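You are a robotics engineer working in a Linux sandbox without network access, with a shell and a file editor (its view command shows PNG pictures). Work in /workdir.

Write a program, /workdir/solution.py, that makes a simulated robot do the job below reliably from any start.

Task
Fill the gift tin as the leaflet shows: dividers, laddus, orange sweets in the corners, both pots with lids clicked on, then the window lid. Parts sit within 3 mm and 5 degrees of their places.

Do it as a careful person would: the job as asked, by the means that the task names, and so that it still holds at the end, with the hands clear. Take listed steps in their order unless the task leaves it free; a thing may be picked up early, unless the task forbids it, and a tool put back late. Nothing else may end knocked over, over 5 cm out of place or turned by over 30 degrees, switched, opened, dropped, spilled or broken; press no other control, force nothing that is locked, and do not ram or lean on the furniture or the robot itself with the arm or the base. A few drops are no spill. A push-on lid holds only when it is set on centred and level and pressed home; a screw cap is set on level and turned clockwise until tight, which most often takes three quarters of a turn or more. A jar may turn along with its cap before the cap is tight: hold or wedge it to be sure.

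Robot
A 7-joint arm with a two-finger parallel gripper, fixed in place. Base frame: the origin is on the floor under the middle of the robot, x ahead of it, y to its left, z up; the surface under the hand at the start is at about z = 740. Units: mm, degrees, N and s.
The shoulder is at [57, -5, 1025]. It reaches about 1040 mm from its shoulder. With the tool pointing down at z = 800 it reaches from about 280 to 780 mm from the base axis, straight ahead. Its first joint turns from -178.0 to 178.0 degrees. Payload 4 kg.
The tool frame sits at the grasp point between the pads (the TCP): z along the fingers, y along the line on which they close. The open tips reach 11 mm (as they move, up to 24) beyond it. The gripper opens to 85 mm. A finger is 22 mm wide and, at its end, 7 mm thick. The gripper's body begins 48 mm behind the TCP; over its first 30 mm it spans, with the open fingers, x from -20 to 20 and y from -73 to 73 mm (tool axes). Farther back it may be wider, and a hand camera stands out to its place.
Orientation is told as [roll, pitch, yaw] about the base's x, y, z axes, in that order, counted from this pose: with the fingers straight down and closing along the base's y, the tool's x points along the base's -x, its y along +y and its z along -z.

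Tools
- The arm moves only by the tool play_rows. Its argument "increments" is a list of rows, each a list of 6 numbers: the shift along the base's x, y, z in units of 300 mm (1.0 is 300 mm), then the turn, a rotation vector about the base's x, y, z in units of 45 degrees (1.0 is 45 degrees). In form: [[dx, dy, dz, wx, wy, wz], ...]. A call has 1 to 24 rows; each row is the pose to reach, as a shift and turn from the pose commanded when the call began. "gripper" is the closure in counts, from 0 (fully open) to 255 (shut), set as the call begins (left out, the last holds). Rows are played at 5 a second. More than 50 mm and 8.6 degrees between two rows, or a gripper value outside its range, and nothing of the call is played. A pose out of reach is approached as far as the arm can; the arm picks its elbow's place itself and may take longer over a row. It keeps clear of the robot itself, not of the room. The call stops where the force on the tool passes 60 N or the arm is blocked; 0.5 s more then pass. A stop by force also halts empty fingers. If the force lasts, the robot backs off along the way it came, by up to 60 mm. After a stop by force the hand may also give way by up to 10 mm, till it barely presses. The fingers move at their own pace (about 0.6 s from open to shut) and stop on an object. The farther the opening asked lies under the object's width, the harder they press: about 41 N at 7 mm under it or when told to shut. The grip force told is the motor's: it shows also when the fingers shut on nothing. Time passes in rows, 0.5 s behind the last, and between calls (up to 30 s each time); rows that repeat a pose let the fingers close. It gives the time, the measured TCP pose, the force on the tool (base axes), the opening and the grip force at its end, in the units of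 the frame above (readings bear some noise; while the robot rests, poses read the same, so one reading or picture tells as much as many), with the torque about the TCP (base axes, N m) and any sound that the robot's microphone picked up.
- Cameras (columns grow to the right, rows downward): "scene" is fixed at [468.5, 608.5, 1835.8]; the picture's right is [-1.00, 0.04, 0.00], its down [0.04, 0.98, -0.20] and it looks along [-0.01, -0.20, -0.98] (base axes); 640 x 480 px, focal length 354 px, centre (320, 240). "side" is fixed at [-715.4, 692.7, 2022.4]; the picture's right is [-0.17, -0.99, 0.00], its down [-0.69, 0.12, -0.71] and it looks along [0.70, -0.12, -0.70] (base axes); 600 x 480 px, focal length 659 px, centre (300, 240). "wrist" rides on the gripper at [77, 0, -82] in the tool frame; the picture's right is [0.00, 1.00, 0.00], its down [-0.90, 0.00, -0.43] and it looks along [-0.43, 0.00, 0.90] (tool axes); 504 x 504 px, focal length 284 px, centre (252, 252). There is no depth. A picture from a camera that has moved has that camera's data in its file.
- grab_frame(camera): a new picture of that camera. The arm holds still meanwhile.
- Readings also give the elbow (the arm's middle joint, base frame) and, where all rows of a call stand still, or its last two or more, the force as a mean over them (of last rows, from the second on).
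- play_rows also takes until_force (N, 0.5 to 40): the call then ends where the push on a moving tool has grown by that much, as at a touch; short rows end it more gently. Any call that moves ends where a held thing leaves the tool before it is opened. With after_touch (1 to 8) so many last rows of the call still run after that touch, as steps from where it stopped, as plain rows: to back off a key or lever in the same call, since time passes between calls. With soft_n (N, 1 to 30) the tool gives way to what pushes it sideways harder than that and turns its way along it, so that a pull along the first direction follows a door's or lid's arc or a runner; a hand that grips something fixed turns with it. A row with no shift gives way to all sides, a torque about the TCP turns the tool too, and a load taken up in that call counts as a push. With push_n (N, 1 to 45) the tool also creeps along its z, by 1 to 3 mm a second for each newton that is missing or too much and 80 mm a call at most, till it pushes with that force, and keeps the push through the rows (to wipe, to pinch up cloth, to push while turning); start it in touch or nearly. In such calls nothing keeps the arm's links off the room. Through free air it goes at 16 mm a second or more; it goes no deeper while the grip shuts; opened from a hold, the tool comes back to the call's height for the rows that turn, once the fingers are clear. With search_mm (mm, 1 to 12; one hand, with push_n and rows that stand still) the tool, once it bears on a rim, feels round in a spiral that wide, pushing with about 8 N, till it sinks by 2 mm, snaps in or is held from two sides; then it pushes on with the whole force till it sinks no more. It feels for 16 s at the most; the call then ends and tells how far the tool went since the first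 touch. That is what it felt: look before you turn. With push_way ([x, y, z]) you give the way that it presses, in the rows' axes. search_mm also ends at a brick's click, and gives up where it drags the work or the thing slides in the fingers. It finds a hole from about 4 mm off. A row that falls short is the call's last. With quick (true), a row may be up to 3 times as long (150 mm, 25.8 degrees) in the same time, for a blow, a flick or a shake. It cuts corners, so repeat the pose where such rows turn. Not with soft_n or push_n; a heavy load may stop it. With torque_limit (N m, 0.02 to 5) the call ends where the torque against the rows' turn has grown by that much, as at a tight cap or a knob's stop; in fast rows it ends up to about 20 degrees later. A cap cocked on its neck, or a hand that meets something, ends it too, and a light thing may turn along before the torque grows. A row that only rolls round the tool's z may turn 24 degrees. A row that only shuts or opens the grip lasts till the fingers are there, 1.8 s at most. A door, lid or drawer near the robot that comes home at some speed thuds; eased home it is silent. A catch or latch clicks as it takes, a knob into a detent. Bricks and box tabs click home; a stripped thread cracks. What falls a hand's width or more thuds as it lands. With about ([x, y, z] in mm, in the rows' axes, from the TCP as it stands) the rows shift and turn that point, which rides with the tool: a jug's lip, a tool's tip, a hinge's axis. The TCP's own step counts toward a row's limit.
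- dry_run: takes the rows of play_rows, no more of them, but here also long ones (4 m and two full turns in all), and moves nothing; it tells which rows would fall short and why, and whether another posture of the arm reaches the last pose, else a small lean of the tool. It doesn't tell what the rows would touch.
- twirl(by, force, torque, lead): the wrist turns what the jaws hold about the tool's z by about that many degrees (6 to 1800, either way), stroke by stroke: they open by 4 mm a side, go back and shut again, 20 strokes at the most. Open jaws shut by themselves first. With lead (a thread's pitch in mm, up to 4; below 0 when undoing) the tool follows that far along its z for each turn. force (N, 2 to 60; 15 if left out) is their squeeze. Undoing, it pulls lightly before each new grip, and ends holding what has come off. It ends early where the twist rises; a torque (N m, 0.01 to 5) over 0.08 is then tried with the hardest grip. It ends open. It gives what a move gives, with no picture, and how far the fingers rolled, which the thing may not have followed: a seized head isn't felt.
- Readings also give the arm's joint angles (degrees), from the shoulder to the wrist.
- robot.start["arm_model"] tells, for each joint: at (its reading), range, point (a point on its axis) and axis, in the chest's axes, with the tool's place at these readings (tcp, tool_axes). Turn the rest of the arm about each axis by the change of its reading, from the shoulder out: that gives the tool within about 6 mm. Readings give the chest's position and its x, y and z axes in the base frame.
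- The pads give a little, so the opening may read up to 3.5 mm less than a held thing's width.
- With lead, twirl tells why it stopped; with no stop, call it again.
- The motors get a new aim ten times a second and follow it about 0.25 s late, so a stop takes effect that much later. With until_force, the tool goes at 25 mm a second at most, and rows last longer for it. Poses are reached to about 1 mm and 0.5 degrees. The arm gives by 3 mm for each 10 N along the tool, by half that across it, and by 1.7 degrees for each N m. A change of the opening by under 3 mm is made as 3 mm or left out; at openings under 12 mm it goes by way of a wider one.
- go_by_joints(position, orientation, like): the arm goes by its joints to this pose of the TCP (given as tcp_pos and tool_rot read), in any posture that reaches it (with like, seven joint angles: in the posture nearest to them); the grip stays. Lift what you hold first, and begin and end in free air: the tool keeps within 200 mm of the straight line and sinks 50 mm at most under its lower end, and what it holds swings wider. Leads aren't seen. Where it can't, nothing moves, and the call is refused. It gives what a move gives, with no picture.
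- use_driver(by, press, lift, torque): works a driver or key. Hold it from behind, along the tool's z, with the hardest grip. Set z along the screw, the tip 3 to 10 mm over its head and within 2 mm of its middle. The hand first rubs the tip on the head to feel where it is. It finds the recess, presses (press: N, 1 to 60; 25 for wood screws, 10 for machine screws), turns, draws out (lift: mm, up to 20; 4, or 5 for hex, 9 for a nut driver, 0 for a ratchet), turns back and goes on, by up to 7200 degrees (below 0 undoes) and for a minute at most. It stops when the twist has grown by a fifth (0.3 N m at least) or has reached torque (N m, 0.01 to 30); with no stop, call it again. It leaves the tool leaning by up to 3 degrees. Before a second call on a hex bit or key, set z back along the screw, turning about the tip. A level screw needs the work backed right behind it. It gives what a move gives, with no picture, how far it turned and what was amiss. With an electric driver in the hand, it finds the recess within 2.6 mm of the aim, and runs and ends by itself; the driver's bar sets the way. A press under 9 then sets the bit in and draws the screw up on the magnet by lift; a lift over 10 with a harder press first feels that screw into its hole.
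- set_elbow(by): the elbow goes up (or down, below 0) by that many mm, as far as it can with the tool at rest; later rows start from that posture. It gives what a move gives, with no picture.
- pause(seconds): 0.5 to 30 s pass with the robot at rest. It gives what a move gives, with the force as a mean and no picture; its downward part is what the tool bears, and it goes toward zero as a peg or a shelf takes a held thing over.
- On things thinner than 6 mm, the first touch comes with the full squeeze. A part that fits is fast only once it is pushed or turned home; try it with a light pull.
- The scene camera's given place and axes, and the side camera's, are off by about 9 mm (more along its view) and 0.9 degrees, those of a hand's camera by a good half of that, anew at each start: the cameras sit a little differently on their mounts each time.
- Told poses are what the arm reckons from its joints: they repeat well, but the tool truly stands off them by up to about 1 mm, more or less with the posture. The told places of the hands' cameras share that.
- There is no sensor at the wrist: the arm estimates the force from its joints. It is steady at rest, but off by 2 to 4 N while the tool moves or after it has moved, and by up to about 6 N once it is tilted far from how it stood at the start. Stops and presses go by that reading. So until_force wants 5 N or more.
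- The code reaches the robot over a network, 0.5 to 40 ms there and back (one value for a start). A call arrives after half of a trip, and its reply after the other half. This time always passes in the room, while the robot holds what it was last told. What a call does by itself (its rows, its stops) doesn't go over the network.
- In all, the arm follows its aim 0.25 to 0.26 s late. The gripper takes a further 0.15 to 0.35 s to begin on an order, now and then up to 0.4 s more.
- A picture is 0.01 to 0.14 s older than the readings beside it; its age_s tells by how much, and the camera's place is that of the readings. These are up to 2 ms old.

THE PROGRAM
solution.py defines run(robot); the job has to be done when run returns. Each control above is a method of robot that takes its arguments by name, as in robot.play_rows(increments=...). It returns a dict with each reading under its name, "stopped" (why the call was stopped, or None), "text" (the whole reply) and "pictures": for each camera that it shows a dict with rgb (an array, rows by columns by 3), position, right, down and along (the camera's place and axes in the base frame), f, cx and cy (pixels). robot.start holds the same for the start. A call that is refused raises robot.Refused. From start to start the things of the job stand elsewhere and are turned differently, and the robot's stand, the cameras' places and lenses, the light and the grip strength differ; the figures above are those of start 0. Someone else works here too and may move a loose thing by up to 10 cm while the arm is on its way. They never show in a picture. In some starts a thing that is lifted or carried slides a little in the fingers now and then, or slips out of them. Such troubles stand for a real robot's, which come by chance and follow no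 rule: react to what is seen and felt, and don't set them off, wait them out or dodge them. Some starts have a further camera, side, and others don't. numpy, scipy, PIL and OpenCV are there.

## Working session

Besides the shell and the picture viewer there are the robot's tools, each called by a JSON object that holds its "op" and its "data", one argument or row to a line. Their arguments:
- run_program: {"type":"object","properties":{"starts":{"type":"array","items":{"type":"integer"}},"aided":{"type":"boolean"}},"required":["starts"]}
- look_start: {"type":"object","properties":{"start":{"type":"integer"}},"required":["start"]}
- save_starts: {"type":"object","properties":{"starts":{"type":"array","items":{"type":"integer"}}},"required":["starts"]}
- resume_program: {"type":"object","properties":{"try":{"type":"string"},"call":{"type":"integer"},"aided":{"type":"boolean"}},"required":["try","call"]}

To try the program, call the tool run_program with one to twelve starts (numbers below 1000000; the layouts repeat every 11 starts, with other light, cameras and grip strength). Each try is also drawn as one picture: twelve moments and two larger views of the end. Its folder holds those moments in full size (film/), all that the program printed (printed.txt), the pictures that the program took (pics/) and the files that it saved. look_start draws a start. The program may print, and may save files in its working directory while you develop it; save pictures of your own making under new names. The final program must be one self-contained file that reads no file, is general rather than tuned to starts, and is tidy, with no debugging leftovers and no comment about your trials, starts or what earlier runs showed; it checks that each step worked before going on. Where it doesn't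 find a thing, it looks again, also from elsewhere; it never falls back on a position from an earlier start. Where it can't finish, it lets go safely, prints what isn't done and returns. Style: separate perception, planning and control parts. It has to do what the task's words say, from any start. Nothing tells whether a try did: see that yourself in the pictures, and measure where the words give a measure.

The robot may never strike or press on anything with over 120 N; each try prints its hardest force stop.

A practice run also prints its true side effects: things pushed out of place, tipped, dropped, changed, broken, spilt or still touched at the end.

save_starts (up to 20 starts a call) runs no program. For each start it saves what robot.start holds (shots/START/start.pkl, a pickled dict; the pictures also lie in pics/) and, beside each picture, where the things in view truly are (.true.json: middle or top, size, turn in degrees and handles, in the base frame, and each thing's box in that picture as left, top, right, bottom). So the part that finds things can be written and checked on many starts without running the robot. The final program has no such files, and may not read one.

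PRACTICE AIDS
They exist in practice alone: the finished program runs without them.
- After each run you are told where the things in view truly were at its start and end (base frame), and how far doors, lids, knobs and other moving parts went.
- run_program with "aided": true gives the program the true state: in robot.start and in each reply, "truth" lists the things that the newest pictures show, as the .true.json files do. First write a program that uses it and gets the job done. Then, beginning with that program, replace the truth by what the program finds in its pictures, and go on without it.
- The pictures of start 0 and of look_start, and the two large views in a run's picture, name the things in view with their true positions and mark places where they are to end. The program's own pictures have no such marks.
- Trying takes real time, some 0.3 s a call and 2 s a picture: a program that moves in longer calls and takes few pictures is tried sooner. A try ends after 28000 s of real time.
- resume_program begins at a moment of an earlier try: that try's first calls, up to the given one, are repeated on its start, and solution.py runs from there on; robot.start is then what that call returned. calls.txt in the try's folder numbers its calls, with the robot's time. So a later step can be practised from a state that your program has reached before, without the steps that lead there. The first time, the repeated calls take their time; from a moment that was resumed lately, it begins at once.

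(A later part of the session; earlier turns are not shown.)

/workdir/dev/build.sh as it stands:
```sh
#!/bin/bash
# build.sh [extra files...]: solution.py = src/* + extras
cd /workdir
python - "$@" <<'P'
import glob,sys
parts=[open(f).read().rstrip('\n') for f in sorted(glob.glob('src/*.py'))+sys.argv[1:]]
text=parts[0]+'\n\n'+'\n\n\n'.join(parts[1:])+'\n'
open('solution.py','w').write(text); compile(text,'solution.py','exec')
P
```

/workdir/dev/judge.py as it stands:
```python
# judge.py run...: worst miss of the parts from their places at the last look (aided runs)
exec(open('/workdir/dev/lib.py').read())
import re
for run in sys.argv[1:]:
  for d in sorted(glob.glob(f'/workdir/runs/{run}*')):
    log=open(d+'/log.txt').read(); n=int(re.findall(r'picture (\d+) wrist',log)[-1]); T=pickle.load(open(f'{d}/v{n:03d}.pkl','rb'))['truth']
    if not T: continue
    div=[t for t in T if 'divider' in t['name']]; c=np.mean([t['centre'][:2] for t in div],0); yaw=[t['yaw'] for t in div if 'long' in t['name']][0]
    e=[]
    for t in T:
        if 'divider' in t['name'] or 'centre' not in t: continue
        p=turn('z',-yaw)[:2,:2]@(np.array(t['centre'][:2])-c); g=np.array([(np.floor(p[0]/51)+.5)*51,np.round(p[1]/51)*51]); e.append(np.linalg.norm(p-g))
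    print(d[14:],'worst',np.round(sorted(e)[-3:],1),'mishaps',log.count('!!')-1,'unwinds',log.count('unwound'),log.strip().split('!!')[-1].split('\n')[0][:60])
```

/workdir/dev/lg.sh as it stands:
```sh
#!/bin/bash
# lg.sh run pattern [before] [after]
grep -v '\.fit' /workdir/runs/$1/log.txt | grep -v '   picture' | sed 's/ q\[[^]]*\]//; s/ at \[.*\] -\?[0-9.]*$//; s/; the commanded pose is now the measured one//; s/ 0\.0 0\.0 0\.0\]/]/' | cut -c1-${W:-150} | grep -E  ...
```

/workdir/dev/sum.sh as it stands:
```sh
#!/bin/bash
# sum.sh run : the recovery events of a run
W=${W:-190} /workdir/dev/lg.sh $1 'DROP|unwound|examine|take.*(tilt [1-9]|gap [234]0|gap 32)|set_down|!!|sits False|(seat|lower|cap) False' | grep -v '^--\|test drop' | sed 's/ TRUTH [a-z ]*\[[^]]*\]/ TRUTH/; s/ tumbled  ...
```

{"op": "run_program", "data": {
  "starts": [44,50,51,52,53,54],
  "aided": true
}}

```text
start 44: the program ran to its end; ended at 995 s after 540 calls; force stops 0; side effects: none; picture: runs/030_start44/film.png
truly, at the start (base frame, mm): long divider middle [643.0, 304.0, 762.0], turned 33.0 degrees; long divider middle [658.0, 282.0, 762.0], turned 33.0 degrees; short divider middle [673.0, 259.0, 762.0], turned 33.0 degrees; short divider middle [687.0, 236.0, 762.0], turned 33.0 degrees; short divider middle [702.0, 214.0, 762.0], turned 33.0 degrees; rava laddu middle [134.0, 655.0, 762.0], turned -42.0 degrees; rava laddu middle [184.0, 609.0, 762.0], turned -42.0 degrees; rava laddu middle [233.0, 564.0, 762.0], turned -42.0 degrees; rava laddu middle [283.0, 519.0, 762.0], turned -42.0 degrees; rava laddu middle [180.0, 705.0, 762.0], turned -42.0 degrees; rava laddu middle [230.0, 660.0, 762.0], turned -42.0 degrees; kesari sweet middle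 [279.0, 614.0, 762.0], turned -42.0 degrees; kesari sweet middle [328.0, 569.0, 762.0], turned -42.0 degrees; kesari sweet middle [226.0, 755.0, 762.0], turned -42.0 degrees; kesari sweet middle [276.0, 710.0, 762.0], turned -42.0 degrees; nut powder pot middle [325.0, 664.0, 760.0], turned -42.0 degrees
truly, at the end (base frame, mm): long divider middle [539.0, 467.0, 760.0], turned 135.0 degrees; long divider middle [503.0, 431.0, 760.0], turned 135.0 degrees; short divider middle [558.0, 413.0, 760.0], turned 45.0 degrees; short divider middle [485.0, 486.0, 760.0], turned 45.0 degrees; short divider middle [521.0, 449.0, 760.0], turned 45.0 degrees; rava laddu middle [503.0, 395.0, 768.0], turned -45.0 degrees; rava laddu middle [576.0, 468.0, 768.0], turned -49.0 degrees; rava laddu middle [466.0, 504.0, 768.0], turned -43.0 degrees; rava laddu middle [575.0, 395.0, 768.0], turned 137.0 degrees; rava laddu middle [466.0, 430.0, 768.0], turned -46.0 degrees; rava laddu middle [539.0, 504.0, 768.0], turned -44.0 degrees; kesari sweet middle [539.0, 359.0, 768.0], turned -45.0 degrees; kesari sweet middle [611.0, 431.0, 768.0], turned -44.0 degrees; kesari sweet middle [431.0, 465.0, 768.0], turned -149.0 degrees; kesari sweet middle [503.0, 540.0, 768.0], turned -45.0 degrees; nut powder pot middle [502.0, 467.0, 766.0], turned -46.0 degrees
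#539 v87 The tin is filled and closed.

start 50: the program ran to its end; ended at 885 s after 481 calls; force stops 0; side effects: none; picture: runs/030_start50/film.png
truly, at the start (base frame, mm): long divider middle [630.0, -261.0, 762.0], turned 0.0 degrees; long divider middle [630.0, -288.0, 762.0], turned 0.0 degrees; short divider middle [630.0, -315.0, 762.0], turned 0.0 degrees; short divider middle [630.0, -342.0, 762.0], turned 0.0 degrees; short divider middle [630.0, -369.0, 762.0], turned 0.0 degrees; rava laddu middle [469.0, 310.0, 762.0], turned -86.0 degrees; rava laddu middle [474.0, 243.0, 762.0], turned -86.0 degrees; rava laddu middle [478.0, 176.0, 762.0], turned -86.0 degrees; rava laddu middle [483.0, 109.0, 762.0], turned -86.0 degrees; rava laddu middle [537.0, 315.0, 762.0], turned -86.0 degrees; rava laddu middle [541.0, 248.0, 762.0], turned -86.0 degrees; kesari sweet middle [546.0, 181.0, 762.0], turned -86.0 degrees; kesari sweet middle [551.0, 114.0, 762.0], turned -86.0 degrees; kesari sweet middle [605.0, 319.0, 762.0], turned -86.0 degrees; kesari sweet middle [609.0, 252.0, 762.0], turned -86.0 degrees; nut powder pot middle [614.0, 185.0, 760.0], turned -86.0 degrees
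truly, at the end (base frame, mm): long divider middle [662.0, -101.0, 760.0], turned 90.0 degrees; long divider middle [611.0, -101.0, 760.0], turned 90.0 degrees; short divider middle [636.0, -151.0, 760.0], turned 0.0 degrees; short divider middle [637.0, -50.0, 760.0], turned 0.0 degrees; short divider middle [636.0, -101.0, 760.0], turned 0.0 degrees; rava laddu middle [585.0, -126.0, 768.0], turned -90.0 degrees; rava laddu middle [686.0, -126.0, 768.0], turned -90.0 degrees; rava laddu middle [636.0, -24.0, 768.0], turned -89.0 degrees; rava laddu middle [636.0, -177.0, 768.0], turned -89.0 degrees; rava laddu middle [586.0, -75.0, 768.0], turned -89.0 degrees; rava laddu middle [687.0, -75.0, 768.0], turned -90.0 degrees; kesari sweet middle [586.0, -177.0, 768.0], turned -87.0 degrees; kesari sweet middle [687.0, -177.0, 768.0], turned -89.0 degrees; kesari sweet middle [584.0, -25.0, 768.0], turned -91.0 degrees; kesari sweet middle [689.0, -24.0, 768.0], turned -90.0 degrees; nut powder pot middle [637.0, -75.0, 766.0], turned -89.0 degrees
#480 v73 The tin is filled and closed.

start 51: the program ran to its end; ended at 920 s after 492 calls; force stops 0; side effects: none; picture: runs/030_start51/film.png
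truly, at the start (base frame, mm): long divider middle [623.0, -389.0, 762.0], turned -13.0 degrees; long divider middle [617.0, -415.0, 762.0], turned -13.0 degrees; short divider middle [611.0, -442.0, 762.0], turned -13.0 degrees; short divider middle [605.0, -468.0, 762.0], turned -13.0 degrees; short divider middle [599.0, -494.0, 762.0], turned -13.0 degrees; rava laddu middle [627.0, 235.0, 762.0], turned -110.0 degrees; rava laddu middle [604.0, 172.0, 762.0], turned -110.0 degrees; rava laddu middle [581.0, 109.0, 762.0], turned -110.0 degrees; rava laddu middle [558.0, 46.0, 762.0], turned -110.0 degrees; rava laddu middle [691.0, 211.0, 762.0], turned -110.0 degrees; rava laddu middle [668.0, 149.0, 762.0], turned -110.0 degrees; kesari sweet middle [645.0, 86.0, 762.0], turned -110.0 degrees; kesari sweet middle [622.0, 23.0, 762.0], turned -110.0 degrees; kesari sweet middle [755.0, 188.0, 762.0], turned -110.0 degrees; kesari sweet middle [732.0, 125.0, 762.0], turned -110.0 degrees; nut powder pot middle [709.0, 62.0, 760.0], turned -110.0 degrees
truly, at the end (base frame, mm): long divider middle [712.0, -201.0, 760.0], turned -90.0 degrees; long divider middle [660.0, -201.0, 760.0], turned -90.0 degrees; short divider middle [686.0, -252.0, 760.0], turned 0.0 degrees; short divider middle [686.0, -151.0, 760.0], turned 0.0 degrees; short divider middle [686.0, -201.0, 760.0], turned 0.0 degrees; rava laddu middle [634.0, -227.0, 768.0], turned -91.0 degrees; rava laddu middle [737.0, -226.0, 768.0], turned -90.0 degrees; rava laddu middle [686.0, -125.0, 768.0], turned -89.0 degrees; rava laddu middle [685.0, -277.0, 768.0], turned -88.0 degrees; rava laddu middle [635.0, -176.0, 768.0], turned -91.0 degrees; rava laddu middle [737.0, -175.0, 768.0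], turned -89.0 degrees; kesari sweet middle [636.0, -278.0, 768.0], turned -100.0 degrees; kesari sweet middle [737.0, -277.0, 768.0], turned -90.0 degrees; kesari sweet middle [634.0, -124.0, 768.0], turned -90.0 degrees; kesari sweet middle [736.0, -124.0, 768.0], turned -91.0 degrees; nut powder pot middle [686.0, -176.0, 766.0], turned -89.0 degrees
#491 v74 The tin is filled and closed.

start 52: the program ran to its end; ended at 892 s after 485 calls; force stops 0; side effects: none; picture: runs/030_start52/film.png
truly, at the start (base frame, mm): long divider middle [629.0, -301.0, 762.0], turned -4.0 degrees; long divider middle [627.0, -328.0, 762.0], turned -4.0 degrees; short divider middle [625.0, -355.0, 762.0], turned -4.0 degrees; short divider middle [623.0, -382.0, 762.0], turned -4.0 degrees; short divider middle [622.0, -409.0, 762.0], turned -4.0 degrees; rava laddu middle [505.0, 295.0, 762.0], turned -79.0 degrees; rava laddu middle [518.0, 229.0, 762.0], turned -79.0 degrees; rava laddu middle [530.0, 163.0, 762.0], turned -79.0 degrees; rava laddu middle [542.0, 97.0, 762.0], turned -79.0 degrees; rava laddu middle [572.0, 307.0, 762.0], turned -79.0 degrees; rava laddu middle [585.0, 241.0, 762.0], turned -79.0 degrees; kesari sweet middle [597.0, 175.0, 762.0], turned -79.0 degrees; kesari sweet middle [609.0, 109.0, 762.0], turned -79.0 degrees; kesari sweet middle [639.0, 319.0, 762.0], turned -79.0 degrees; kesari sweet middle [651.0, 254.0, 762.0], turned -79.0 degrees; nut powder pot middle [664.0, 188.0, 760.0], turned -79.0 degrees
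truly, at the end (base frame, mm): long divider middle [712.0, -101.0, 760.0], turned 90.0 degrees; long divider middle [660.0, -101.0, 760.0], turned 90.0 degrees; short divider middle [686.0, -152.0, 760.0], turned 0.0 degrees; short divider middle [686.0, -50.0, 760.0], turned 0.0 degrees; short divider middle [686.0, -101.0, 760.0], turned 0.0 degrees; rava laddu middle [636.0, -126.0, 768.0], turned -90.0 degrees; rava laddu middle [737.0, -126.0, 768.0], turned -90.0 degrees; rava laddu middle [686.0, -24.0, 768.0], turned -89.0 degrees; rava laddu middle [685.0, -177.0, 768.0], turned -89.0 degrees; rava laddu middle [636.0, -75.0, 768.0], turned -90.0 degrees; rava laddu middle [737.0, -75.0, 768.0], turned -90.0 degrees; kesari sweet middle [635.0, -178.0, 768.0], turned -93.0 degrees; kesari sweet middle [736.0, -177.0, 768.0], turned -89.0 degrees; kesari sweet middle [636.0, -24.0, 768.0], turned -91.0 degrees; kesari sweet middle [736.0, -24.0, 768.0], turned -90.0 degrees; nut powder pot middle [686.0, -75.0, 766.0], turned -90.0 degrees
#484 v75 The tin is filled and closed.

start 53: the program ran to its end; ended at 1113 s after 580 calls; force stops 0; side effects: none; picture: runs/030_start53/film.png
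truly, at the start (base frame, mm): long divider middle [589.0, 271.0, 762.0], turned 54.0 degrees; long divider middle [611.0, 255.0, 762.0], turned 54.0 degrees; short divider middle [632.0, 239.0, 762.0], turned 54.0 degrees; short divider middle [654.0, 223.0, 762.0], turned 54.0 degrees; short divider middle [676.0, 207.0, 762.0], turned 54.0 degrees; rava laddu middle [159.0, 662.0, 762.0], turned -41.0 degrees; rava laddu middle [209.0, 617.0, 762.0], turned -41.0 degrees; rava laddu middle [260.0, 573.0, 762.0], turned -41.0 degrees; rava laddu middle [310.0, 529.0, 762.0], turned -41.0 degrees; rava laddu middle [204.0, 713.0, 762.0], turned -41.0 degrees; rava laddu middle [254.0, 668.0, 762.0], turned -41.0 degrees; kesari sweet middle [305.0, 624.0, 762.0], turned -41.0 degrees; kesari sweet middle [355.0, 580.0, 762.0], turned -41.0 degrees; kesari sweet middle [249.0, 764.0, 762.0], turned -41.0 degrees; kesari sweet middle [299.0, 719.0, 762.0], turned -41.0 degrees; nut powder pot middle [349.0, 675.0, 760.0], turned -41.0 degrees
truly, at the end (base frame, mm): long divider middle [539.0, 468.0, 760.0], turned 135.0 degrees; long divider middle [503.0, 431.0, 760.0], turned 135.0 degrees; short divider middle [557.0, 413.0, 760.0], turned 45.0 degrees; short divider middle [485.0, 486.0, 760.0], turned 45.0 degrees; short divider middle [521.0, 449.0, 760.0], turned 45.0 degrees; rava laddu middle [502.0, 395.0, 768.0], turned -45.0 degrees; rava laddu middle [575.0, 466.0, 768.0], turned -46.0 degrees; rava laddu middle [466.0, 504.0, 768.0], turned -44.0 degrees; rava laddu middle [574.0, 395.0, 768.0], turned -44.0 degrees; rava laddu middle [466.0, 431.0, 768.0], turned -46.0 degrees; rava laddu middle [539.0, 504.0, 768.0], turned -45.0 degrees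; kesari sweet middle [539.0, 360.0, 768.0], turned -45.0 degrees; kesari sweet middle [610.0, 431.0, 768.0], turned 136.0 degrees; kesari sweet middle [430.0, 467.0, 768.0], turned -46.0 degrees; kesari sweet middle [502.0, 539.0, 768.0], turned -45.0 degrees; nut powder pot middle [503.0, 467.0, 766.0], turned -44.0 degrees
#579 v93 The tin is filled and closed.

start 54: the program ran to its end; ended at 973 s after 546 calls; force stops 0; side effects: none; picture: runs/030_start54/film.png
truly, at the start (base frame, mm): long divider middle [580.0, -425.0, 762.0], turned -2.0 degrees; long divider middle [579.0, -451.0, 762.0], turned -2.0 degrees; short divider middle [578.0, -478.0, 762.0], turned -2.0 degrees; short divider middle [577.0, -505.0, 762.0], turned -2.0 degrees; short divider middle [576.0, -532.0, 762.0], turned -2.0 degrees; rava laddu middle [546.0, 166.0, 762.0], turned -91.0 degrees; rava laddu middle [545.0, 99.0, 762.0], turned -91.0 degrees; rava laddu middle [544.0, 32.0, 762.0], turned -91.0 degrees; rava laddu middle [544.0, -35.0, 762.0], turned -91.0 degrees; rava laddu middle [614.0, 165.0, 762.0], turned -91.0 degrees; rava laddu middle [613.0, 98.0, 762.0], turned -91.0 degrees; kesari sweet middle [612.0, 31.0, 762.0], turned -91.0 degrees; kesari sweet middle [612.0, -36.0, 762.0], turned -91.0 degrees; kesari sweet middle [682.0, 164.0, 762.0], turned -91.0 degrees; kesari sweet middle [681.0, 97.0, 762.0], turned -91.0 degrees; nut powder pot middle [680.0, 30.0, 760.0], turned -91.0 degrees
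truly, at the end (base frame, mm): long divider middle [662.0, -251.0, 760.0], turned -90.0 degrees; long divider middle [611.0, -251.0, 760.0], turned -90.0 degrees; short divider middle [637.0, -302.0, 760.0], turned 0.0 degrees; short divider middle [636.0, -200.0, 760.0], turned 0.0 degrees; short divider middle [636.0, -251.0, 760.0], turned 0.0 degrees; rava laddu middle [584.0, -276.0, 768.0], turned -78.0 degrees; rava laddu middle [687.0, -277.0, 768.0], turned -90.0 degrees; rava laddu middle [635.0, -175.0, 768.0], turned -90.0 degrees; rava laddu middle [636.0, -327.0, 768.0], turned -90.0 degrees; rava laddu middle [586.0, -225.0, 768.0], turned -90.0 degrees; rava laddu middle [687.0, -226.0, 768.0], turned 89.0 degrees; kesari sweet middle [586.0, -328.0, 768.0], turned -91.0 degrees; kesari sweet middle [688.0, -328.0, 768.0], turned -93.0 degrees; kesari sweet middle [585.0, -174.0, 768.0], turned -90.0 degrees; kesari sweet middle [688.0, -175.0, 768.0], turned -94.0 degrees; nut powder pot middle [636.0, -225.0, 766.0], turned -83.0 degrees
#545 v91 The tin is filled and closed.
```

```bash
cd /workdir; python dev/judge.py 030; for r in runs/030*; do echo $r; dev/sum.sh $(basename $r) | grep -v 'unwound\|sits False' | cut -c1-120 | head -14; done
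```

```text
030_start44 worst [1.3 1.6 2.2] mishaps 2 unwinds 0  #539 v87 The tin is filled and closed.
030_start50 worst [1.4 1.6 1.6] mishaps 0 unwinds 0  #480 v73 The tin is filled and closed.
030_start51 worst [1.2 1.2 1.2] mishaps 0 unwinds 1  #491 v74 The tin is filled and closed.
030_start52 worst [1.1 1.1 1.1] mishaps 0 unwinds 0  #484 v75 The tin is filled and closed.
030_start53 worst [1.1 1.2 1.4] mishaps 2 unwinds 2  #579 v93 The tin is filled and closed.
030_start54 worst [0.8 1.5 1.5] mishaps 3 unwinds 0  #545 v91 The tin is filled and closed.
runs/030_start44
!! #363 v54 Laddu: the fingers didn't get it.
examine laddu v56 [268 557 764] tilt 0 x -43 up -0 U TRUTH d[-0.1 -0.4 -2.6] tilt 0
!! #403 v62 Orange sweet: stopped in row 8: the held thing left the tool.
examine orange v64 [386 635 764] tilt 83 x 137 up 88 T TRUTH d[-0.4 1.1 -1.9] tilt 76
take orange cost 16.0 at [386 635 764] tilt 83 lean 12 roll -0 twist 27 rise 0.0 gap 52
set_down [812 105 746] tilt 25 lean 70 twist -0
examine orange v68 [808 104 759] tilt 0 x -163 up -0 U TRUTH d[0.4 0.0 -0.5] tilt 0
!! #539 v87 The tin is filled and closed.
runs/030_start50
!! #480 v73 The tin is filled and closed.
runs/030_start51
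lower False [-0.2 0.0 26.8 -0.3 0.1 -0.2]
!! #491 v74 The tin is filled and closed.
runs/030_start52
!! #484 v75 The tin is filled and closed.
runs/030_start53
!! #199 v30 Pot lid: stopped in row 5: the held thing left the tool.
examine pot lid v32 [742 415 745] tilt 180 x 139 up 49 T TRUTH d[-185 -2.6 14.3] tilt 0
take pot lid cost 105 at [742 415 745] tilt 180 lean -24 roll -0 twist 138 rise 3.8 gap 56
set_down [832 164 760] tilt 86 lean 70 twist -0
examine pot lid v36 [861 173 745] tilt 180 x -85 up -175 T TRUTH d[-304 240 14.2] tilt 0
take pot lid cost 105 at [861 173 745] tilt 180 lean -24 roll -0 twist -152 rise 3.8 gap 56
set_down [788 50.6 760] tilt 86 lean 70 twist 0
examine pot lid v40 [793 45.5 761] tilt 92 x -83 up 4 T TRUTH d[-236 367 -1.1] tilt 0
take pot lid cost 27.8 at [793 45.5 761] tilt 92 lean 12 roll -0 twist -4 rise 0.0 gap 56
set_down [891 176 750] tilt 34 lean 70 twist -0
examine pot lid v44 [898 178 743] tilt 0 x -120 up -0 U TRUTH d[-341 234 16.4] tilt 0
!! #517 v81 Orange sweet: stopped in row 1: the held thing left the tool.
examine orange v83 [340 574 761] tilt 0 x -41 up -0 U TRUTH d[-0.4 0.9 0.3] tilt 0
!! #579 v93 The tin is filled and closed.
runs/030_start54
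!! #277 v41 Laddu: stopped in row 5: the held thing left the tool.
examine laddu v43 [614 97.9 763] tilt 0 x -91 up -0 U TRUTH d[-0.4 0.1 -1.5] tilt 0
lower False [-0.2 0.2 26.6 0.1 0.0 -0.1]
!! #326 v51 Laddu: it has left the fingers.
examine laddu v53 [578 -280 769] tilt 0 x -91 up -0 U TRUTH d[-0.2 -0.3 -1.8] tilt 0
!! #500 v82 Window lid: stopped in row 5: the held thing left the tool.
examine window lid v84 [919 -199 758] tilt 0 x 167 up 0 U TRUTH d[-231 24.7 9.4] tilt 0
!! #545 v91 The tin is filled and closed.
```

```bash
cd /workdir; cp -r src /tmp/src_030_good; sed -i 's/^_CHANCE = .*/_CHANCE = {LONG_DIVIDER: .4, SHORT_DIVIDER: .35, POT: .3, POT_LID: .3, LADDU: .25, ORANGE: .3, WINDOW_LID: .8}/; s/_R\[0\].randint(3, 24)/_R[0].choice([2, 3, 4, _R[0].randint(5, 26), _R[0].randint(5, 26), _R[0].randint(5, 26)])/; s/(1 if fresh else .15)/(1 if fresh else .1)/' dev/drop.py; dev/build.sh dev/debug.py dev/drop.py
```

```text
(no output)
```

{"op": "run_program", "data": {
  "starts": [55,56,57,58,59,60],
  "aided": true
}}

```text
start 55: the program ran to its end; ended at 1266 s after 729 calls; force stops 0; side effects: none; picture: runs/031_start55/film.png
truly, at the start (base frame, mm): long divider middle [643.0, 304.0, 762.0], turned 33.0 degrees; long divider middle [658.0, 282.0, 762.0], turned 33.0 degrees; short divider middle [673.0, 259.0, 762.0], turned 33.0 degrees; short divider middle [687.0, 236.0, 762.0], turned 33.0 degrees; short divider middle [702.0, 214.0, 762.0], turned 33.0 degrees; rava laddu middle [134.0, 655.0, 762.0], turned -42.0 degrees; rava laddu middle [184.0, 609.0, 762.0], turned -42.0 degrees; rava laddu middle [233.0, 564.0, 762.0], turned -42.0 degrees; rava laddu middle [283.0, 519.0, 762.0], turned -42.0 degrees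; rava laddu middle [180.0, 705.0, 762.0], turned -42.0 degrees; rava laddu middle [230.0, 660.0, 762.0], turned -42.0 degrees; kesari sweet middle [279.0, 614.0, 762.0], turned -42.0 degrees; kesari sweet middle [328.0, 569.0, 762.0], turned -42.0 degrees; kesari sweet middle [226.0, 755.0, 762.0], turned -42.0 degrees; kesari sweet middle [276.0, 710.0, 762.0], turned -42.0 degrees; nut powder pot middle [325.0, 664.0, 760.0], turned -42.0 degrees
truly, at the end (base frame, mm): long divider middle [538.0, 467.0, 760.0], turned 135.0 degrees; long divider middle [502.0, 431.0, 760.0], turned 135.0 degrees; short divider middle [556.0, 413.0, 760.0], turned 45.0 degrees; short divider middle [484.0, 485.0, 760.0], turned 45.0 degrees; short divider middle [520.0, 449.0, 760.0], turned 45.0 degrees; rava laddu middle [501.0, 394.0, 768.0], turned -44.0 degrees; rava laddu middle [572.0, 466.0, 768.0], turned -45.0 degrees; rava laddu middle [464.0, 502.0, 768.0], turned -44.0 degrees; rava laddu middle [572.0, 394.0, 768.0], turned -43.0 degrees; rava laddu middle [463.0, 429.0, 768.0], turned -44.0 degrees; rava laddu middle [537.0, 502.0, 768.0], turned -46.0 degrees; kesari sweet middle [537.0, 357.0, 768.0], turned -43.0 degrees; kesari sweet middle [608.0, 430.0, 768.0], turned -44.0 degrees; kesari sweet middle [428.0, 466.0, 768.0], turned -44.0 degrees; kesari sweet middle [499.0, 536.0, 768.0], turned -45.0 degrees; nut powder pot middle [537.0, 431.0, 766.0], turned -45.0 degrees
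#728 v130 The tin is filled and closed.

start 56: the program ran to its end; ended at 1485 s after 874 calls; force stops 0; side effects: none; picture: runs/031_start56/film.png
truly, at the start (base frame, mm): long divider middle [626.0, -321.0, 762.0], turned 5.0 degrees; long divider middle [628.0, -348.0, 762.0], turned 5.0 degrees; short divider middle [630.0, -375.0, 762.0], turned 5.0 degrees; short divider middle [632.0, -402.0, 762.0], turned 5.0 degrees; short divider middle [634.0, -429.0, 762.0], turned 5.0 degrees; rava laddu middle [614.0, 250.0, 762.0], turned -84.0 degrees; rava laddu middle [621.0, 184.0, 762.0], turned -84.0 degrees; rava laddu middle [629.0, 117.0, 762.0], turned -84.0 degrees; rava laddu middle [636.0, 51.0, 762.0], turned -84.0 degrees; rava laddu middle [681.0, 258.0, 762.0], turned -84.0 degrees; rava laddu middle [689.0, 191.0, 762.0], turned -84.0 degrees; kesari sweet middle [696.0, 125.0, 762.0], turned -84.0 degrees; kesari sweet middle [704.0, 58.0, 762.0], turned -84.0 degrees; kesari sweet middle [749.0, 265.0, 762.0], turned -84.0 degrees; kesari sweet middle [756.0, 199.0, 762.0], turned -84.0 degrees; nut powder pot middle [764.0, 132.0, 760.0], turned -84.0 degrees
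truly, at the end (base frame, mm): long divider middle [661.0, -151.0, 760.0], turned 90.0 degrees; long divider middle [609.0, -151.0, 760.0], turned -90.0 degrees; short divider middle [635.0, -100.0, 760.0], turned 0.0 degrees; short divider middle [635.0, -151.0, 760.0], turned 0.0 degrees; short divider middle [635.0, -202.0, 760.0], turned 0.0 degrees; rava laddu middle [584.0, -177.0, 768.0], turned -90.0 degrees; rava laddu middle [685.0, -176.0, 768.0], turned -155.0 degrees; rava laddu middle [635.0, -74.0, 768.0], turned -89.0 degrees; rava laddu middle [634.0, -227.0, 768.0], turned -90.0 degrees; rava laddu middle [584.0, -125.0, 768.0], turned -88.0 degrees; rava laddu middle [685.0, -126.0, 768.0], turned -86.0 degrees; kesari sweet middle [583.0, -229.0, 768.0], turned -89.0 degrees; kesari sweet middle [685.0, -228.0, 768.0], turned -91.0 degrees; kesari sweet middle [583.0, -74.0, 768.0], turned -90.0 degrees; kesari sweet middle [686.0, -74.0, 768.0], turned -91.0 degrees; nut powder pot middle [636.0, -125.0, 766.0], turned -89.0 degrees
#873 v168 The tin is filled and closed.

start 57: the program ran to its end; ended at 1699 s after 941 calls; force stops 0; side effects: none; picture: runs/031_start57/film.png
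truly, at the start (base frame, mm): long divider middle [575.0, -389.0, 762.0], turned -1.0 degrees; long divider middle [575.0, -416.0, 762.0], turned -1.0 degrees; short divider middle [574.0, -443.0, 762.0], turned -1.0 degrees; short divider middle [574.0, -470.0, 762.0], turned -1.0 degrees; short divider middle [573.0, -497.0, 762.0], turned -1.0 degrees; rava laddu middle [590.0, 222.0, 762.0], turned -102.0 degrees; rava laddu middle [576.0, 157.0, 762.0], turned -102.0 degrees; rava laddu middle [562.0, 91.0, 762.0], turned -102.0 degrees; rava laddu middle [548.0, 26.0, 762.0], turned -102.0 degrees; rava laddu middle [656.0, 208.0, 762.0], turned -102.0 degrees; rava laddu middle [642.0, 143.0, 762.0], turned -102.0 degrees; kesari sweet middle [628.0, 77.0, 762.0], turned -102.0 degrees; kesari sweet middle [614.0, 12.0, 762.0], turned -102.0 degrees; kesari sweet middle [723.0, 194.0, 762.0], turned -102.0 degrees; kesari sweet middle [709.0, 129.0, 762.0], turned -102.0 degrees; nut powder pot middle [695.0, 63.0, 760.0], turned -102.0 degrees
truly, at the end (base frame, mm): long divider middle [662.0, -201.0, 760.0], turned -90.0 degrees; long divider middle [611.0, -201.0, 760.0], turned -90.0 degrees; short divider middle [636.0, -252.0, 760.0], turned 0.0 degrees; short divider middle [636.0, -150.0, 760.0], turned 0.0 degrees; short divider middle [636.0, -200.0, 760.0], turned 0.0 degrees; rava laddu middle [584.0, -227.0, 768.0], turned -91.0 degrees; rava laddu middle [687.0, -227.0, 768.0], turned -90.0 degrees; rava laddu middle [635.0, -124.0, 768.0], turned 82.0 degrees; rava laddu middle [636.0, -278.0, 768.0], turned 133.0 degrees; rava laddu middle [585.0, -176.0, 768.0], turned -80.0 degrees; rava laddu middle [686.0, -176.0, 768.0], turned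 -88.0 degrees; kesari sweet middle [585.0, -277.0, 768.0], turned -90.0 degrees; kesari sweet middle [687.0, -278.0, 768.0], turned 89.0 degrees; kesari sweet middle [586.0, -124.0, 768.0], turned 90.0 degrees; kesari sweet middle [688.0, -124.0, 768.0], turned -88.0 degrees; nut powder pot middle [637.0, -176.0, 766.0], turned -85.0 degrees
#940 v173 The tin is filled and closed.

start 58: the program ran to its end; ended at 1429 s after 823 calls; force stops 0; side effects: none; picture: runs/031_start58/film.png
truly, at the start (base frame, mm): long divider middle [647.0, -261.0, 762.0], turned 1.0 degrees; long divider middle [647.0, -288.0, 762.0], turned 1.0 degrees; short divider middle [648.0, -315.0, 762.0], turned 1.0 degrees; short divider middle [648.0, -342.0, 762.0], turned 1.0 degrees; short divider middle [648.0, -369.0, 762.0], turned 1.0 degrees; rava laddu middle [557.0, 286.0, 762.0], turned -67.0 degrees; rava laddu middle [583.0, 224.0, 762.0], turned -67.0 degrees; rava laddu middle [609.0, 163.0, 762.0], turned -67.0 degrees; rava laddu middle [636.0, 101.0, 762.0], turned -67.0 degrees; rava laddu middle [619.0, 313.0, 762.0], turned -67.0 degrees; rava laddu middle [645.0, 251.0, 762.0], turned -67.0 degrees; kesari sweet middle [672.0, 189.0, 762.0], turned -67.0 degrees; kesari sweet middle [698.0, 128.0, 762.0], turned -67.0 degrees; kesari sweet middle [682.0, 339.0, 762.0], turned -67.0 degrees; kesari sweet middle [708.0, 278.0, 762.0], turned -67.0 degrees; nut powder pot middle [734.0, 216.0, 760.0], turned -67.0 degrees
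truly, at the end (base frame, mm): long divider middle [661.0, -100.0, 760.0], turned 90.0 degrees; long divider middle [610.0, -100.0, 760.0], turned 90.0 degrees; short divider middle [636.0, -151.0, 760.0], turned 0.0 degrees; short divider middle [636.0, -49.0, 760.0], turned 0.0 degrees; short divider middle [636.0, -100.0, 760.0], turned 0.0 degrees; rava laddu middle [636.0, -23.0, 768.0], turned -88.0 degrees; rava laddu middle [635.0, -174.0, 768.0], turned -91.0 degrees; rava laddu middle [687.0, -126.0, 768.0], turned -90.0 degrees; rava laddu middle [585.0, -126.0, 768.0], turned -88.0 degrees; rava laddu middle [584.0, -74.0, 768.0], turned -90.0 degrees; rava laddu middle [686.0, -74.0, 768.0], turned -90.0 degrees; kesari sweet middle [687.0, -177.0, 768.0], turned -90.0 degrees; kesari sweet middle [584.0, -177.0, 768.0], turned 76.0 degrees; kesari sweet middle [583.0, -23.0, 768.0], turned -91.0 degrees; kesari sweet middle [688.0, -24.0, 768.0], turned -155.0 degrees; nut powder pot middle [636.0, -125.0, 766.0], turned -89.0 degrees
#822 v150 The tin is filled and closed.

start 59: the program ran to its end; ended at 1605 s after 827 calls; force stops 0; side effects: none; picture: runs/031_start59/film.png
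truly, at the start (base frame, mm): long divider middle [559.0, 402.0, 762.0], turned 45.0 degrees; long divider middle [578.0, 383.0, 762.0], turned 45.0 degrees; short divider middle [597.0, 364.0, 762.0], turned 45.0 degrees; short divider middle [617.0, 345.0, 762.0], turned 45.0 degrees; short divider middle [636.0, 326.0, 762.0], turned 45.0 degrees; rava laddu middle [45.0, 689.0, 762.0], turned -43.0 degrees; rava laddu middle [95.0, 644.0, 762.0], turned -43.0 degrees; rava laddu middle [144.0, 598.0, 762.0], turned -43.0 degrees; rava laddu middle [193.0, 553.0, 762.0], turned -43.0 degrees; rava laddu middle [91.0, 739.0, 762.0], turned -43.0 degrees; rava laddu middle [141.0, 694.0, 762.0], turned -43.0 degrees; kesari sweet middle [190.0, 648.0, 762.0], turned -43.0 degrees; kesari sweet middle [239.0, 603.0, 762.0], turned -43.0 degrees; kesari sweet middle [137.0, 789.0, 762.0], turned -43.0 degrees; kesari sweet middle [187.0, 744.0, 762.0], turned -43.0 degrees; nut powder pot middle [236.0, 699.0, 760.0], turned -43.0 degrees
truly, at the end (base frame, mm): long divider middle [431.0, 502.0, 760.0], turned 135.0 degrees; long divider middle [467.0, 538.0, 760.0], turned -45.0 degrees; short divider middle [485.0, 484.0, 760.0], turned 44.0 degrees; short divider middle [414.0, 557.0, 760.0], turned 45.0 degrees; short divider middle [450.0, 520.0, 760.0], turned 44.0 degrees; rava laddu middle [431.0, 466.0, 768.0], turned -45.0 degrees; rava laddu middle [503.0, 538.0, 768.0], turned 135.0 degrees; rava laddu middle [395.0, 574.0, 768.0], turned -42.0 degrees; rava laddu middle [503.0, 466.0, 768.0], turned -45.0 degrees; rava laddu middle [395.0, 502.0, 768.0], turned -46.0 degrees; rava laddu middle [467.0, 574.0, 768.0], turned -46.0 degrees;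 kesari sweet middle [466.0, 430.0, 768.0], turned -44.0 degrees; kesari sweet middle [541.0, 502.0, 768.0], turned -53.0 degrees; kesari sweet middle [359.0, 538.0, 768.0], turned -46.0 degrees; kesari sweet middle [431.0, 611.0, 768.0], turned -40.0 degrees; nut powder pot middle [431.0, 539.0, 766.0], turned -44.0 degrees
#826 v130 The tin is filled and closed.

start 60: the program ran to its end; ended at 1840 s after 1156 calls; force stops 0; side effects: none; picture: runs/031_start60/film.png
truly, at the start (base frame, mm): long divider middle [621.0, 180.0, 762.0], turned 30.0 degrees; long divider middle [635.0, 156.0, 762.0], turned 30.0 degrees; short divider middle [648.0, 133.0, 762.0], turned 30.0 degrees; short divider middle [662.0, 110.0, 762.0], turned 30.0 degrees; short divider middle [675.0, 86.0, 762.0], turned 30.0 degrees; rava laddu middle [190.0, 540.0, 762.0], turned -37.0 degrees; rava laddu middle [244.0, 500.0, 762.0], turned -37.0 degrees; rava laddu middle [297.0, 459.0, 762.0], turned -37.0 degrees; rava laddu middle [351.0, 419.0, 762.0], turned -37.0 degrees; rava laddu middle [231.0, 594.0, 762.0], turned -37.0 degrees; rava laddu middle [285.0, 554.0, 762.0], turned -37.0 degrees; kesari sweet middle [338.0, 514.0, 762.0], turned -37.0 degrees; kesari sweet middle [392.0, 473.0, 762.0], turned -37.0 degrees; kesari sweet middle [272.0, 648.0, 762.0], turned -37.0 degrees; kesari sweet middle [326.0, 608.0, 762.0], turned -37.0 degrees; nut powder pot middle [379.0, 568.0, 760.0], turned -37.0 degrees
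truly, at the end (base frame, mm): long divider middle [604.0, 393.0, 763.0], turned 135.0 degrees; long divider middle [568.0, 357.0, 765.0], turned 135.0 degrees; short divider middle [623.0, 339.0, 764.0], turned 45.0 degrees; short divider middle [550.0, 411.0, 764.0], turned 45.0 degrees; short divider middle [586.0, 375.0, 764.0], turned 45.0 degrees; rava laddu middle [190.0, 540.0, 762.0], turned -37.0 degrees; rava laddu middle [244.0, 500.0, 762.0], turned -37.0 degrees; rava laddu middle [297.0, 459.0, 762.0], turned -37.0 degrees; rava laddu middle [351.0, 419.0, 762.0], turned -37.0 degrees; rava laddu middle [533.0, 363.0, 773.0], turned 42.0 degrees; rava laddu middle [285.0, 554.0, 762.0], turned -37.0 degrees; kesari sweet middle [338.0, 514.0, 762.0], turned -37.0 degrees; kesari sweet middle [392.0, 473.0, 762.0], turned -37.0 degrees; kesari sweet middle [272.0, 648.0, 762.0], turned -37.0 degrees; kesari sweet middle [326.0, 608.0, 762.0], turned -37.0 degrees; nut powder pot middle [570.0, 397.0, 769.0], turned -43.0 degrees
#1153 v297 Giving up: a laddu keeps going wrong. Not done: laddu, orange sweet, window lid
```

```bash
cd /workdir; python dev/judge.py 031; grep -c DROP runs/031*/log.txt
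```

```text
031_start55 worst [2.4 3.5 4.3] mishaps 10 unwinds 0  #728 v130 The tin is filled and closed.
031_start56 worst [1.1 1.1 1.8] mishaps 15 unwinds 0  #873 v168 The tin is filled and closed.
031_start57 worst [1.2 1.4 1.4] mishaps 13 unwinds 1  #940 v173 The tin is filled and closed.
031_start58 worst [1.3 1.9 2.6] mishaps 9 unwinds 1  #822 v150 The tin is filled and closed.
031_start59 worst [0.9 1.4 1.5] mishaps 11 unwinds 1  #826 v130 The tin is filled and closed.
031_start60 worst [26.  28.5 28.5] mishaps 24 unwinds 1  #1153 v297 Giving up: a laddu keeps going wrong. Not done: 
runs/031_start55/log.txt:8
runs/031_start56/log.txt:10
runs/031_start57/log.txt:9
runs/031_start58/log.txt:9
runs/031_start59/log.txt:7
runs/031_start60/log.txt:5
```

```bash
cd /workdir; grep -v '\.fit\|picture' runs/031_start55/log.txt | sed -n '/===== window lid/,$p' | sed 's/ q\[[^]]*\]//; s/; the comm.*//' | cut -c1-130 | grep -v 'n=17\|TRUTH held' | tail -62
```

```text
   fit laddu v126 x[0.2 0.0 0.0 0.0 0.0 0.0] 43/48 c0.96 at [573.7 394.6 750.1] 135.0
   fit laddu v126 x[0.5 0.2 0.0 0.0 0.0 0.0] 41/48 c0.98 at [465.0 502.8 750.1] 135.0
   fit laddu v126 x[0.7 0.3 0.0 0.0 0.0 0.0] 48/48 c0.96 at [464.8 502.9 750.1] 135.0
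   fit orange sweet v126 x[0.4 -1.1 0.0 0.0 0.0 0.0] 27/48 c1.00 at [610.4 431.6 750.1] 135.0
   fit orange sweet v126 x[0.1 -1.6 0.0 0.0 0.0 0.0] 37/48 c1.00 at [610.9 431.8 750.1] 135.0
   fit orange sweet v126 x[-0.3 0.7 0.0 0.0 0.0 0.0] 23/48 c1.00 at [501.3 537.9 750.1] 135.0
   fit orange sweet v126 x[0.1 0.4 0.0 0.0 0.0 0.0] 40/48 c1.00 at [501.2 538.4 750.1] 135.0
   fit orange sweet v126 x[-0.2 -1.0 0.0 0.0 0.0 0.0] 31/46 c1.00 at [538.6 359.0 750.1] 135.0
   fit orange sweet v126 x[-0.5 -1.2 0.0 0.0 0.0 0.0] 36/46 c1.00 at [539.0 358.9 750.1] 135.0
   fit pot lid v126 x[-0.4 0.4 0.0 0.0 0.0 0.0] 46/48 c0.88 at [501.6 466.0 776.7] 135.0
   fit pot lid v126 x[0.5 -1.1 0.0 0.0 0.0 0.0] 38/48 c0.84 at [538.2 431.6 776.7] 135.0
   fit laddu v126 x[0.2 -0.1 0.0 0.0 0.0 0.0] 24/48 c1.00 at [573.7 466.9 750.1] 135.0
   fit laddu v126 x[0.1 -0.3 0.0 0.0 0.0 0.0] 48/48 c1.00 at [573.9 466.9 750.1] 135.0
   fit laddu v126 x[-0.2 -0.5 0.0 0.0 0.0 0.0] 39/48 c0.95 at [502.2 394.6 750.1] 135.0
   fit laddu v126 x[0.1 0.0 0.0 0.0 0.0 0.0] 47/48 c0.90 at [501.7 394.5 750.1] 135.0
   fit laddu v126 x[0.3 1.4 0.0 0.0 0.0 0.0] 39/48 c0.82 at [464.3 429.7 750.1] 135.0
   fit laddu v126 x[0.3 1.5 0.0 0.0 0.0 0.0] 48/48 c0.82 at [464.3 429.6 750.1] 135.0
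   fit orange sweet v126 x[0.3 -0.6 0.0 0.0 0.0 0.0] 28/42 c1.00 at [429.7 467.1 750.1] 135.0
   fit orange sweet v126 x[0.7 -0.9 0.0 0.0 0.0 0.0] 34/41 c1.00 at [429.6 467.6 750.1] 135.0
   #700 n=11 z=864.2 e[-0.2 0.8 0.5 -0.3 0.1 -0.1] F[2 0 1] gap 85.3/85 g0 
   fit window lid v127 x[0.2 0.1 0.0 0.0 0.0 -0.1] 81/85 c0.94 at [622.3 768.3 740.6] 147.4
  take window lid cost 30.8 at [622.3 768.3 758.9] tilt 0 lean 51 roll -0 twist 4 rise 5.1 gap 50 spin 0 stretch 704 in hand [-29.
   #703 n=1 z=854.2 e[-0.2 0.0 0.4 -0.1 0.0 0.0] F[2 1 2] gap 50.5/50 g0 
   #704 n=16 until=7 z=808.1 e[0.3 -0.2 -0.7 -0.1 0.0 0.0] F[2 0 2] gap 50.5/50 g0 
   #705 n=3 z=812.8 e[1.0 0.6 4.2 0.3 -0.1 -0.1] F[2 0 4] gap 21.9/0 g44 
   #706 n=5 z=873.7 e[-0.1 -0.4 -4.5 0.0 0.1 0.1] F[2 1 -1] gap 21.9/0 g43 
   #707 n=1 z=878.8 e[0.2 -0.2 0.6 -0.1 0.1 0.0] F[1 1 1] gap 21.9/0 g44 
   #708 n=24 z=870.8 e[0.3 0.2 1.0 0.0 -0.1 0.0] F[2 1 -1] gap 21.9/0 g43 
   fit window lid v128 x[-0.1 -0.7 0.3 -0.4 0.0 0.0] 97/126 c0.94 at [520.6 449.1 798.4] 135.0
   #711 n=1 z=867.8 e[-0.3 0.1 0.2 0.1 0.1 0.0] F[1 1 -1] gap 21.9/0 g44 
   #712 n=5 until=6 z=854.9 e[0.4 -0.4 -0.7 0.1 0.1 0.0] F[2 1 2] gap 21.9/0 g44 
   #720 n=6 until=6.0 z=830.8 e[0.1 -0.1 4.2 0.1 -0.1 0.0] F[2 2 3] gap 21.9/0 g46 stopped in row 6: touch
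  seat True [0.1 -0.1 0.2 0.1 -0.1 0.0]
   #721 n=3 z=830.6 e[0.1 -0.1 -0.2 0.0 0.0 0.0] F[1 1 0] gap 42.4/42 g0 
   #722 n=2 z=847.6 e[-0.1 -0.3 -0.1 0.0 0.0 0.0] F[3 2 2] gap 42.4/42 g0 
   #723 n=7 z=903.7 e[-0.1 0.2 0.3 -0.1 -0.2 0.2] F[0 0 1] gap 85.3/85 g0 
   TRUTH placed short divider [520.0, 449.0, 760.0] d[0.3 0.5 -25.7] yaw 45.0 tilt 0
   fit window lid v129 x[-0.6 -1.7 -0.1 -0.1 0.1 0.0] 176/182 c0.90 at [521.4 449.3 758.5] 135.1
  sits True window lid 0 [1.7 0.8 -0.1 0.0 -0.1 0.0]
   #726 n=1 z=890.0 e[-0.5 0.4 0.3 -0.2 -0.1 0.1] F[-1 0 1] gap 85.3/85 g0 
   fit laddu v130 x[0.0 2.9 0.0 0.0 0.0 0.0] 20/27 c0.67 at [463.6 428.4 750.1] 135.0
   fit laddu v130 x[-0.1 2.4 0.0 0.0 0.0 0.0] 23/27 c0.66 at [464.0 428.7 750.1] 135.0
   fit laddu v130 x[-0.3 -0.1 0.0 0.0 0.0 0.0] 11/41 c0.62 at [537.9 502.5 750.1] 135.0
   fit laddu v130 x[-0.1 0.5 0.0 0.0 0.0 0.0] 25/41 c0.63 at [537.4 502.2 750.1] 135.0
   fit laddu v130 x[-0.6 1.2 0.0 0.0 0.0 0.0] 22/25 c0.61 at [501.3 393.2 750.1] 135.0
   fit laddu v130 x[-0.4 0.8 0.0 0.0 0.0 0.0] 17/27 c0.60 at [501.5 393.6 750.1] 135.0
   fit laddu v130 x[-2.1 -3.2 0.0 0.0 0.0 0.0] 6/33 c0.45 at [577.5 467.3 750.1] 135.0
   fit laddu v130 x[-0.3 0.9 0.0 0.0 0.0 0.0] 20/39 c0.55 at [573.4 465.7 750.1] 135.0
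   fit laddu v130 x[0.7 1.3 0.0 0.0 0.0 0.0] 27/42 c0.71 at [464.2 502.1 750.1] 135.0
   fit laddu v130 x[0.1 1.4 0.0 0.0 0.0 0.0] 37/45 c0.73 at [464.5 501.6 750.1] 135.0
   fit laddu v130 x[-0.3 1.0 0.0 0.0 0.0 0.0] 21/48 c0.74 at [573.4 393.6 750.1] 135.0
   fit laddu v130 x[0.1 1.0 0.0 0.0 0.0 0.0] 45/48 c0.76 at [573.1 393.8 750.1] 135.0
   fit orange sweet v130 x[4.8 3.3 0.0 0.0 0.0 0.0] 14/23 c0.59 at [423.8 467.6 750.1] 135.0
   fit orange sweet v130 x[2.1 1.1 0.0 0.0 0.0 0.0] 12/25 c0.59 at [427.3 467.2 750.1] 135.0
   fit orange sweet v130 x[2.8 -0.3 0.0 0.0 0.0 0.0] 17/30 c0.53 at [499.8 540.9 750.1] 135.0
   fit orange sweet v130 x[-0.4 3.0 0.0 0.0 0.0 0.0] 23/41 c0.51 at [499.8 536.2 750.1] 135.0
   fit orange sweet v130 x[-5.5 3.6 0.0 0.0 0.0 0.0] 12/23 c0.56 at [539.1 351.9 750.1] 135.0
   fit orange sweet v130 x[-1.0 1.5 0.0 0.0 0.0 0.0] 12/28 c0.57 at [537.4 356.6 750.1] 135.0
   fit orange sweet v130 x[-3.8 -1.9 0.0 0.0 0.0 0.0] 12/28 c0.60 at [613.8 429.2 750.1] 135.0
   fit orange sweet v130 x[-1.3 0.9 0.0 0.0 0.0 0.0] 16/36 c0.53 at [610.1 429.0 750.1] 135.0
!! #728 v130 The tin is filled and closed.
   #729 n=13 z=1040.8 e[-0.4 -0.8 0.3 0.2 -0.2 -0.2] F[1 1 1] gap 85.3/85 g0 
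```

```bash
cd /workdir; dev/sum.sh 031_start60 | cut -c1-120 | head -22; grep 'fit rim' runs/031_start60/log.txt | cut -c11-90 | head -24
```

```text
DROP long [649 164 827]
examine long v13 [634 156 763] tilt 0 x 30 up 0 U TRUTH d[-0.8 -0.4 -1.2] tilt 0
DROP short [624 340 812]
examine short v31 [627 342 760] tilt 0 x -135 up -0 U TRUTH d[-0.8 0.2 -0.5] tilt 0
DROP laddu [529 373 848]
examine laddu v50 [536 354 770] tilt 104 x 180 up -36 T TRUTH d[-0.6 0.1 -2.4] tilt 102
take laddu cost 42.3 at [536 354 770] tilt 104 lean -12 roll -0 twist -66 rise 10.8 gap 40
!! #312 v53 Laddu: the fingers met something on the way down.
examine laddu v55 [536 354 770] tilt 105 x 180 up -36 T TRUTH d[-0.4 0.2 -2.5] tilt 102
take laddu cost 44.9 at [536 354 770] tilt 105 lean -12 roll -0 twist -86 rise 10.0 gap 40
set_down [848 226 746] tilt 27 lean 70 twist -0
DROP laddu [726 292 857]
examine laddu v60 at [642 154 741] none
examine laddu v64 at [699 118 741] none
examine laddu v67 at [611 132 741] none
examine laddu v70 at [674 166 741] none
examine laddu v75 [529 356 776] tilt 87 x -0 up -37 T TRUTH d[-0.7 0.4 -2.5] tilt 86
!! #401 v78 Laddu: the fingers met something on the way down.
examine laddu v80 [529 356 776] tilt 88 x 143 up -43 T TRUTH d[-0.8 0.2 -2.5] tilt 86
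take laddu cost 9.3 at [529 356 776] tilt 88 lean -24 roll -0 twist -76 rise 0.0 gap 40
set_down [848 226 741] tilt 3 lean 64 twist 0
DROP laddu [532 346 825]
 v17 x[-0.1 0.1 0.0 0.0 0.0 0.0] 85/92 c0.00 at [590.9 378.3 741.0] 135.0
 v18 x[0.3 0.0 0.0 0.0 0.0 0.1] 135/145 c0.00 at [590.7 378.5 741.0] 135.1
 v20 x[0.2 -0.1 0.0 0.0 0.0 -0.1] 80/88 c0.00 at [590.7 378.7 741.0] 135.0
 v21 x[0.4 0.1 0.0 0.0 0.0 -0.1] 116/123 c0.00 at [590.3 378.9 741.0] 134.9
 v23 x[-0.3 0.0 0.0 0.0 0.0 -0.1] 84/114 c0.00 at [590.5 378.7 741.0] 134.8
 v24 x[-0.2 -0.3 0.0 0.0 0.0 -0.1] 103/106 c0.00 at [590.9 378.7 741.0] 134.8
 v26 x[0.1 -0.2 0.0 0.0 0.0 0.1] 73/73 c0.00 at [590.9 378.9 741.0] 134.8
 v27 x[-0.1 -0.5 0.0 0.0 0.0 0.1] 144/154 c0.00 at [591.3 379.2 741.0] 134.9
 v29 x[-0.3 0.0 0.0 0.0 0.0 0.0] 63/71 c0.00 at [591.5 379.0 741.0] 134.9
 v34 x[0.0 0.1 0.0 0.0 0.0 0.0] 161/173 c0.00 at [591.5 378.9 741.0] 134.8
 v35 x[0.0 -0.2 0.0 0.0 0.0 0.0] 162/174 c0.00 at [591.7 379.0 741.0] 134.8
 v37 x[0.2 0.1 0.0 0.0 0.0 0.0] 94/114 c0.00 at [591.5 379.1 741.0] 134.8
 v38 x[-0.2 -0.1 0.0 0.0 0.0 0.0] 160/172 c0.00 at [591.7 379.0 741.0] 134.8
 v40 x[0.3 0.3 0.0 0.0 0.0 0.0] 109/121 c0.00 at [591.3 379.0 741.0] 134.8
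 v41 x[0.0 -0.3 0.0 0.0 0.0 0.1] 152/156 c0.00 at [591.4 379.2 741.0] 134.9
 v43 x[0.3 0.4 0.0 0.0 0.0 -0.1] 115/122 c0.00 at [590.9 379.1 741.0] 134.8
 v44 x[-0.2 -0.2 0.0 0.0 0.0 0.1] 176/182 c0.00 at [591.2 379.1 741.0] 134.8
 v46 x[-0.4 0.0 0.0 0.0 0.0 0.1] 119/125 c0.00 at [591.4 378.9 741.0] 134.9
 v47 x[0.1 0.0 0.0 0.0 0.0 -0.1] 171/173 c0.00 at [591.3 378.9 741.0] 134.8
```

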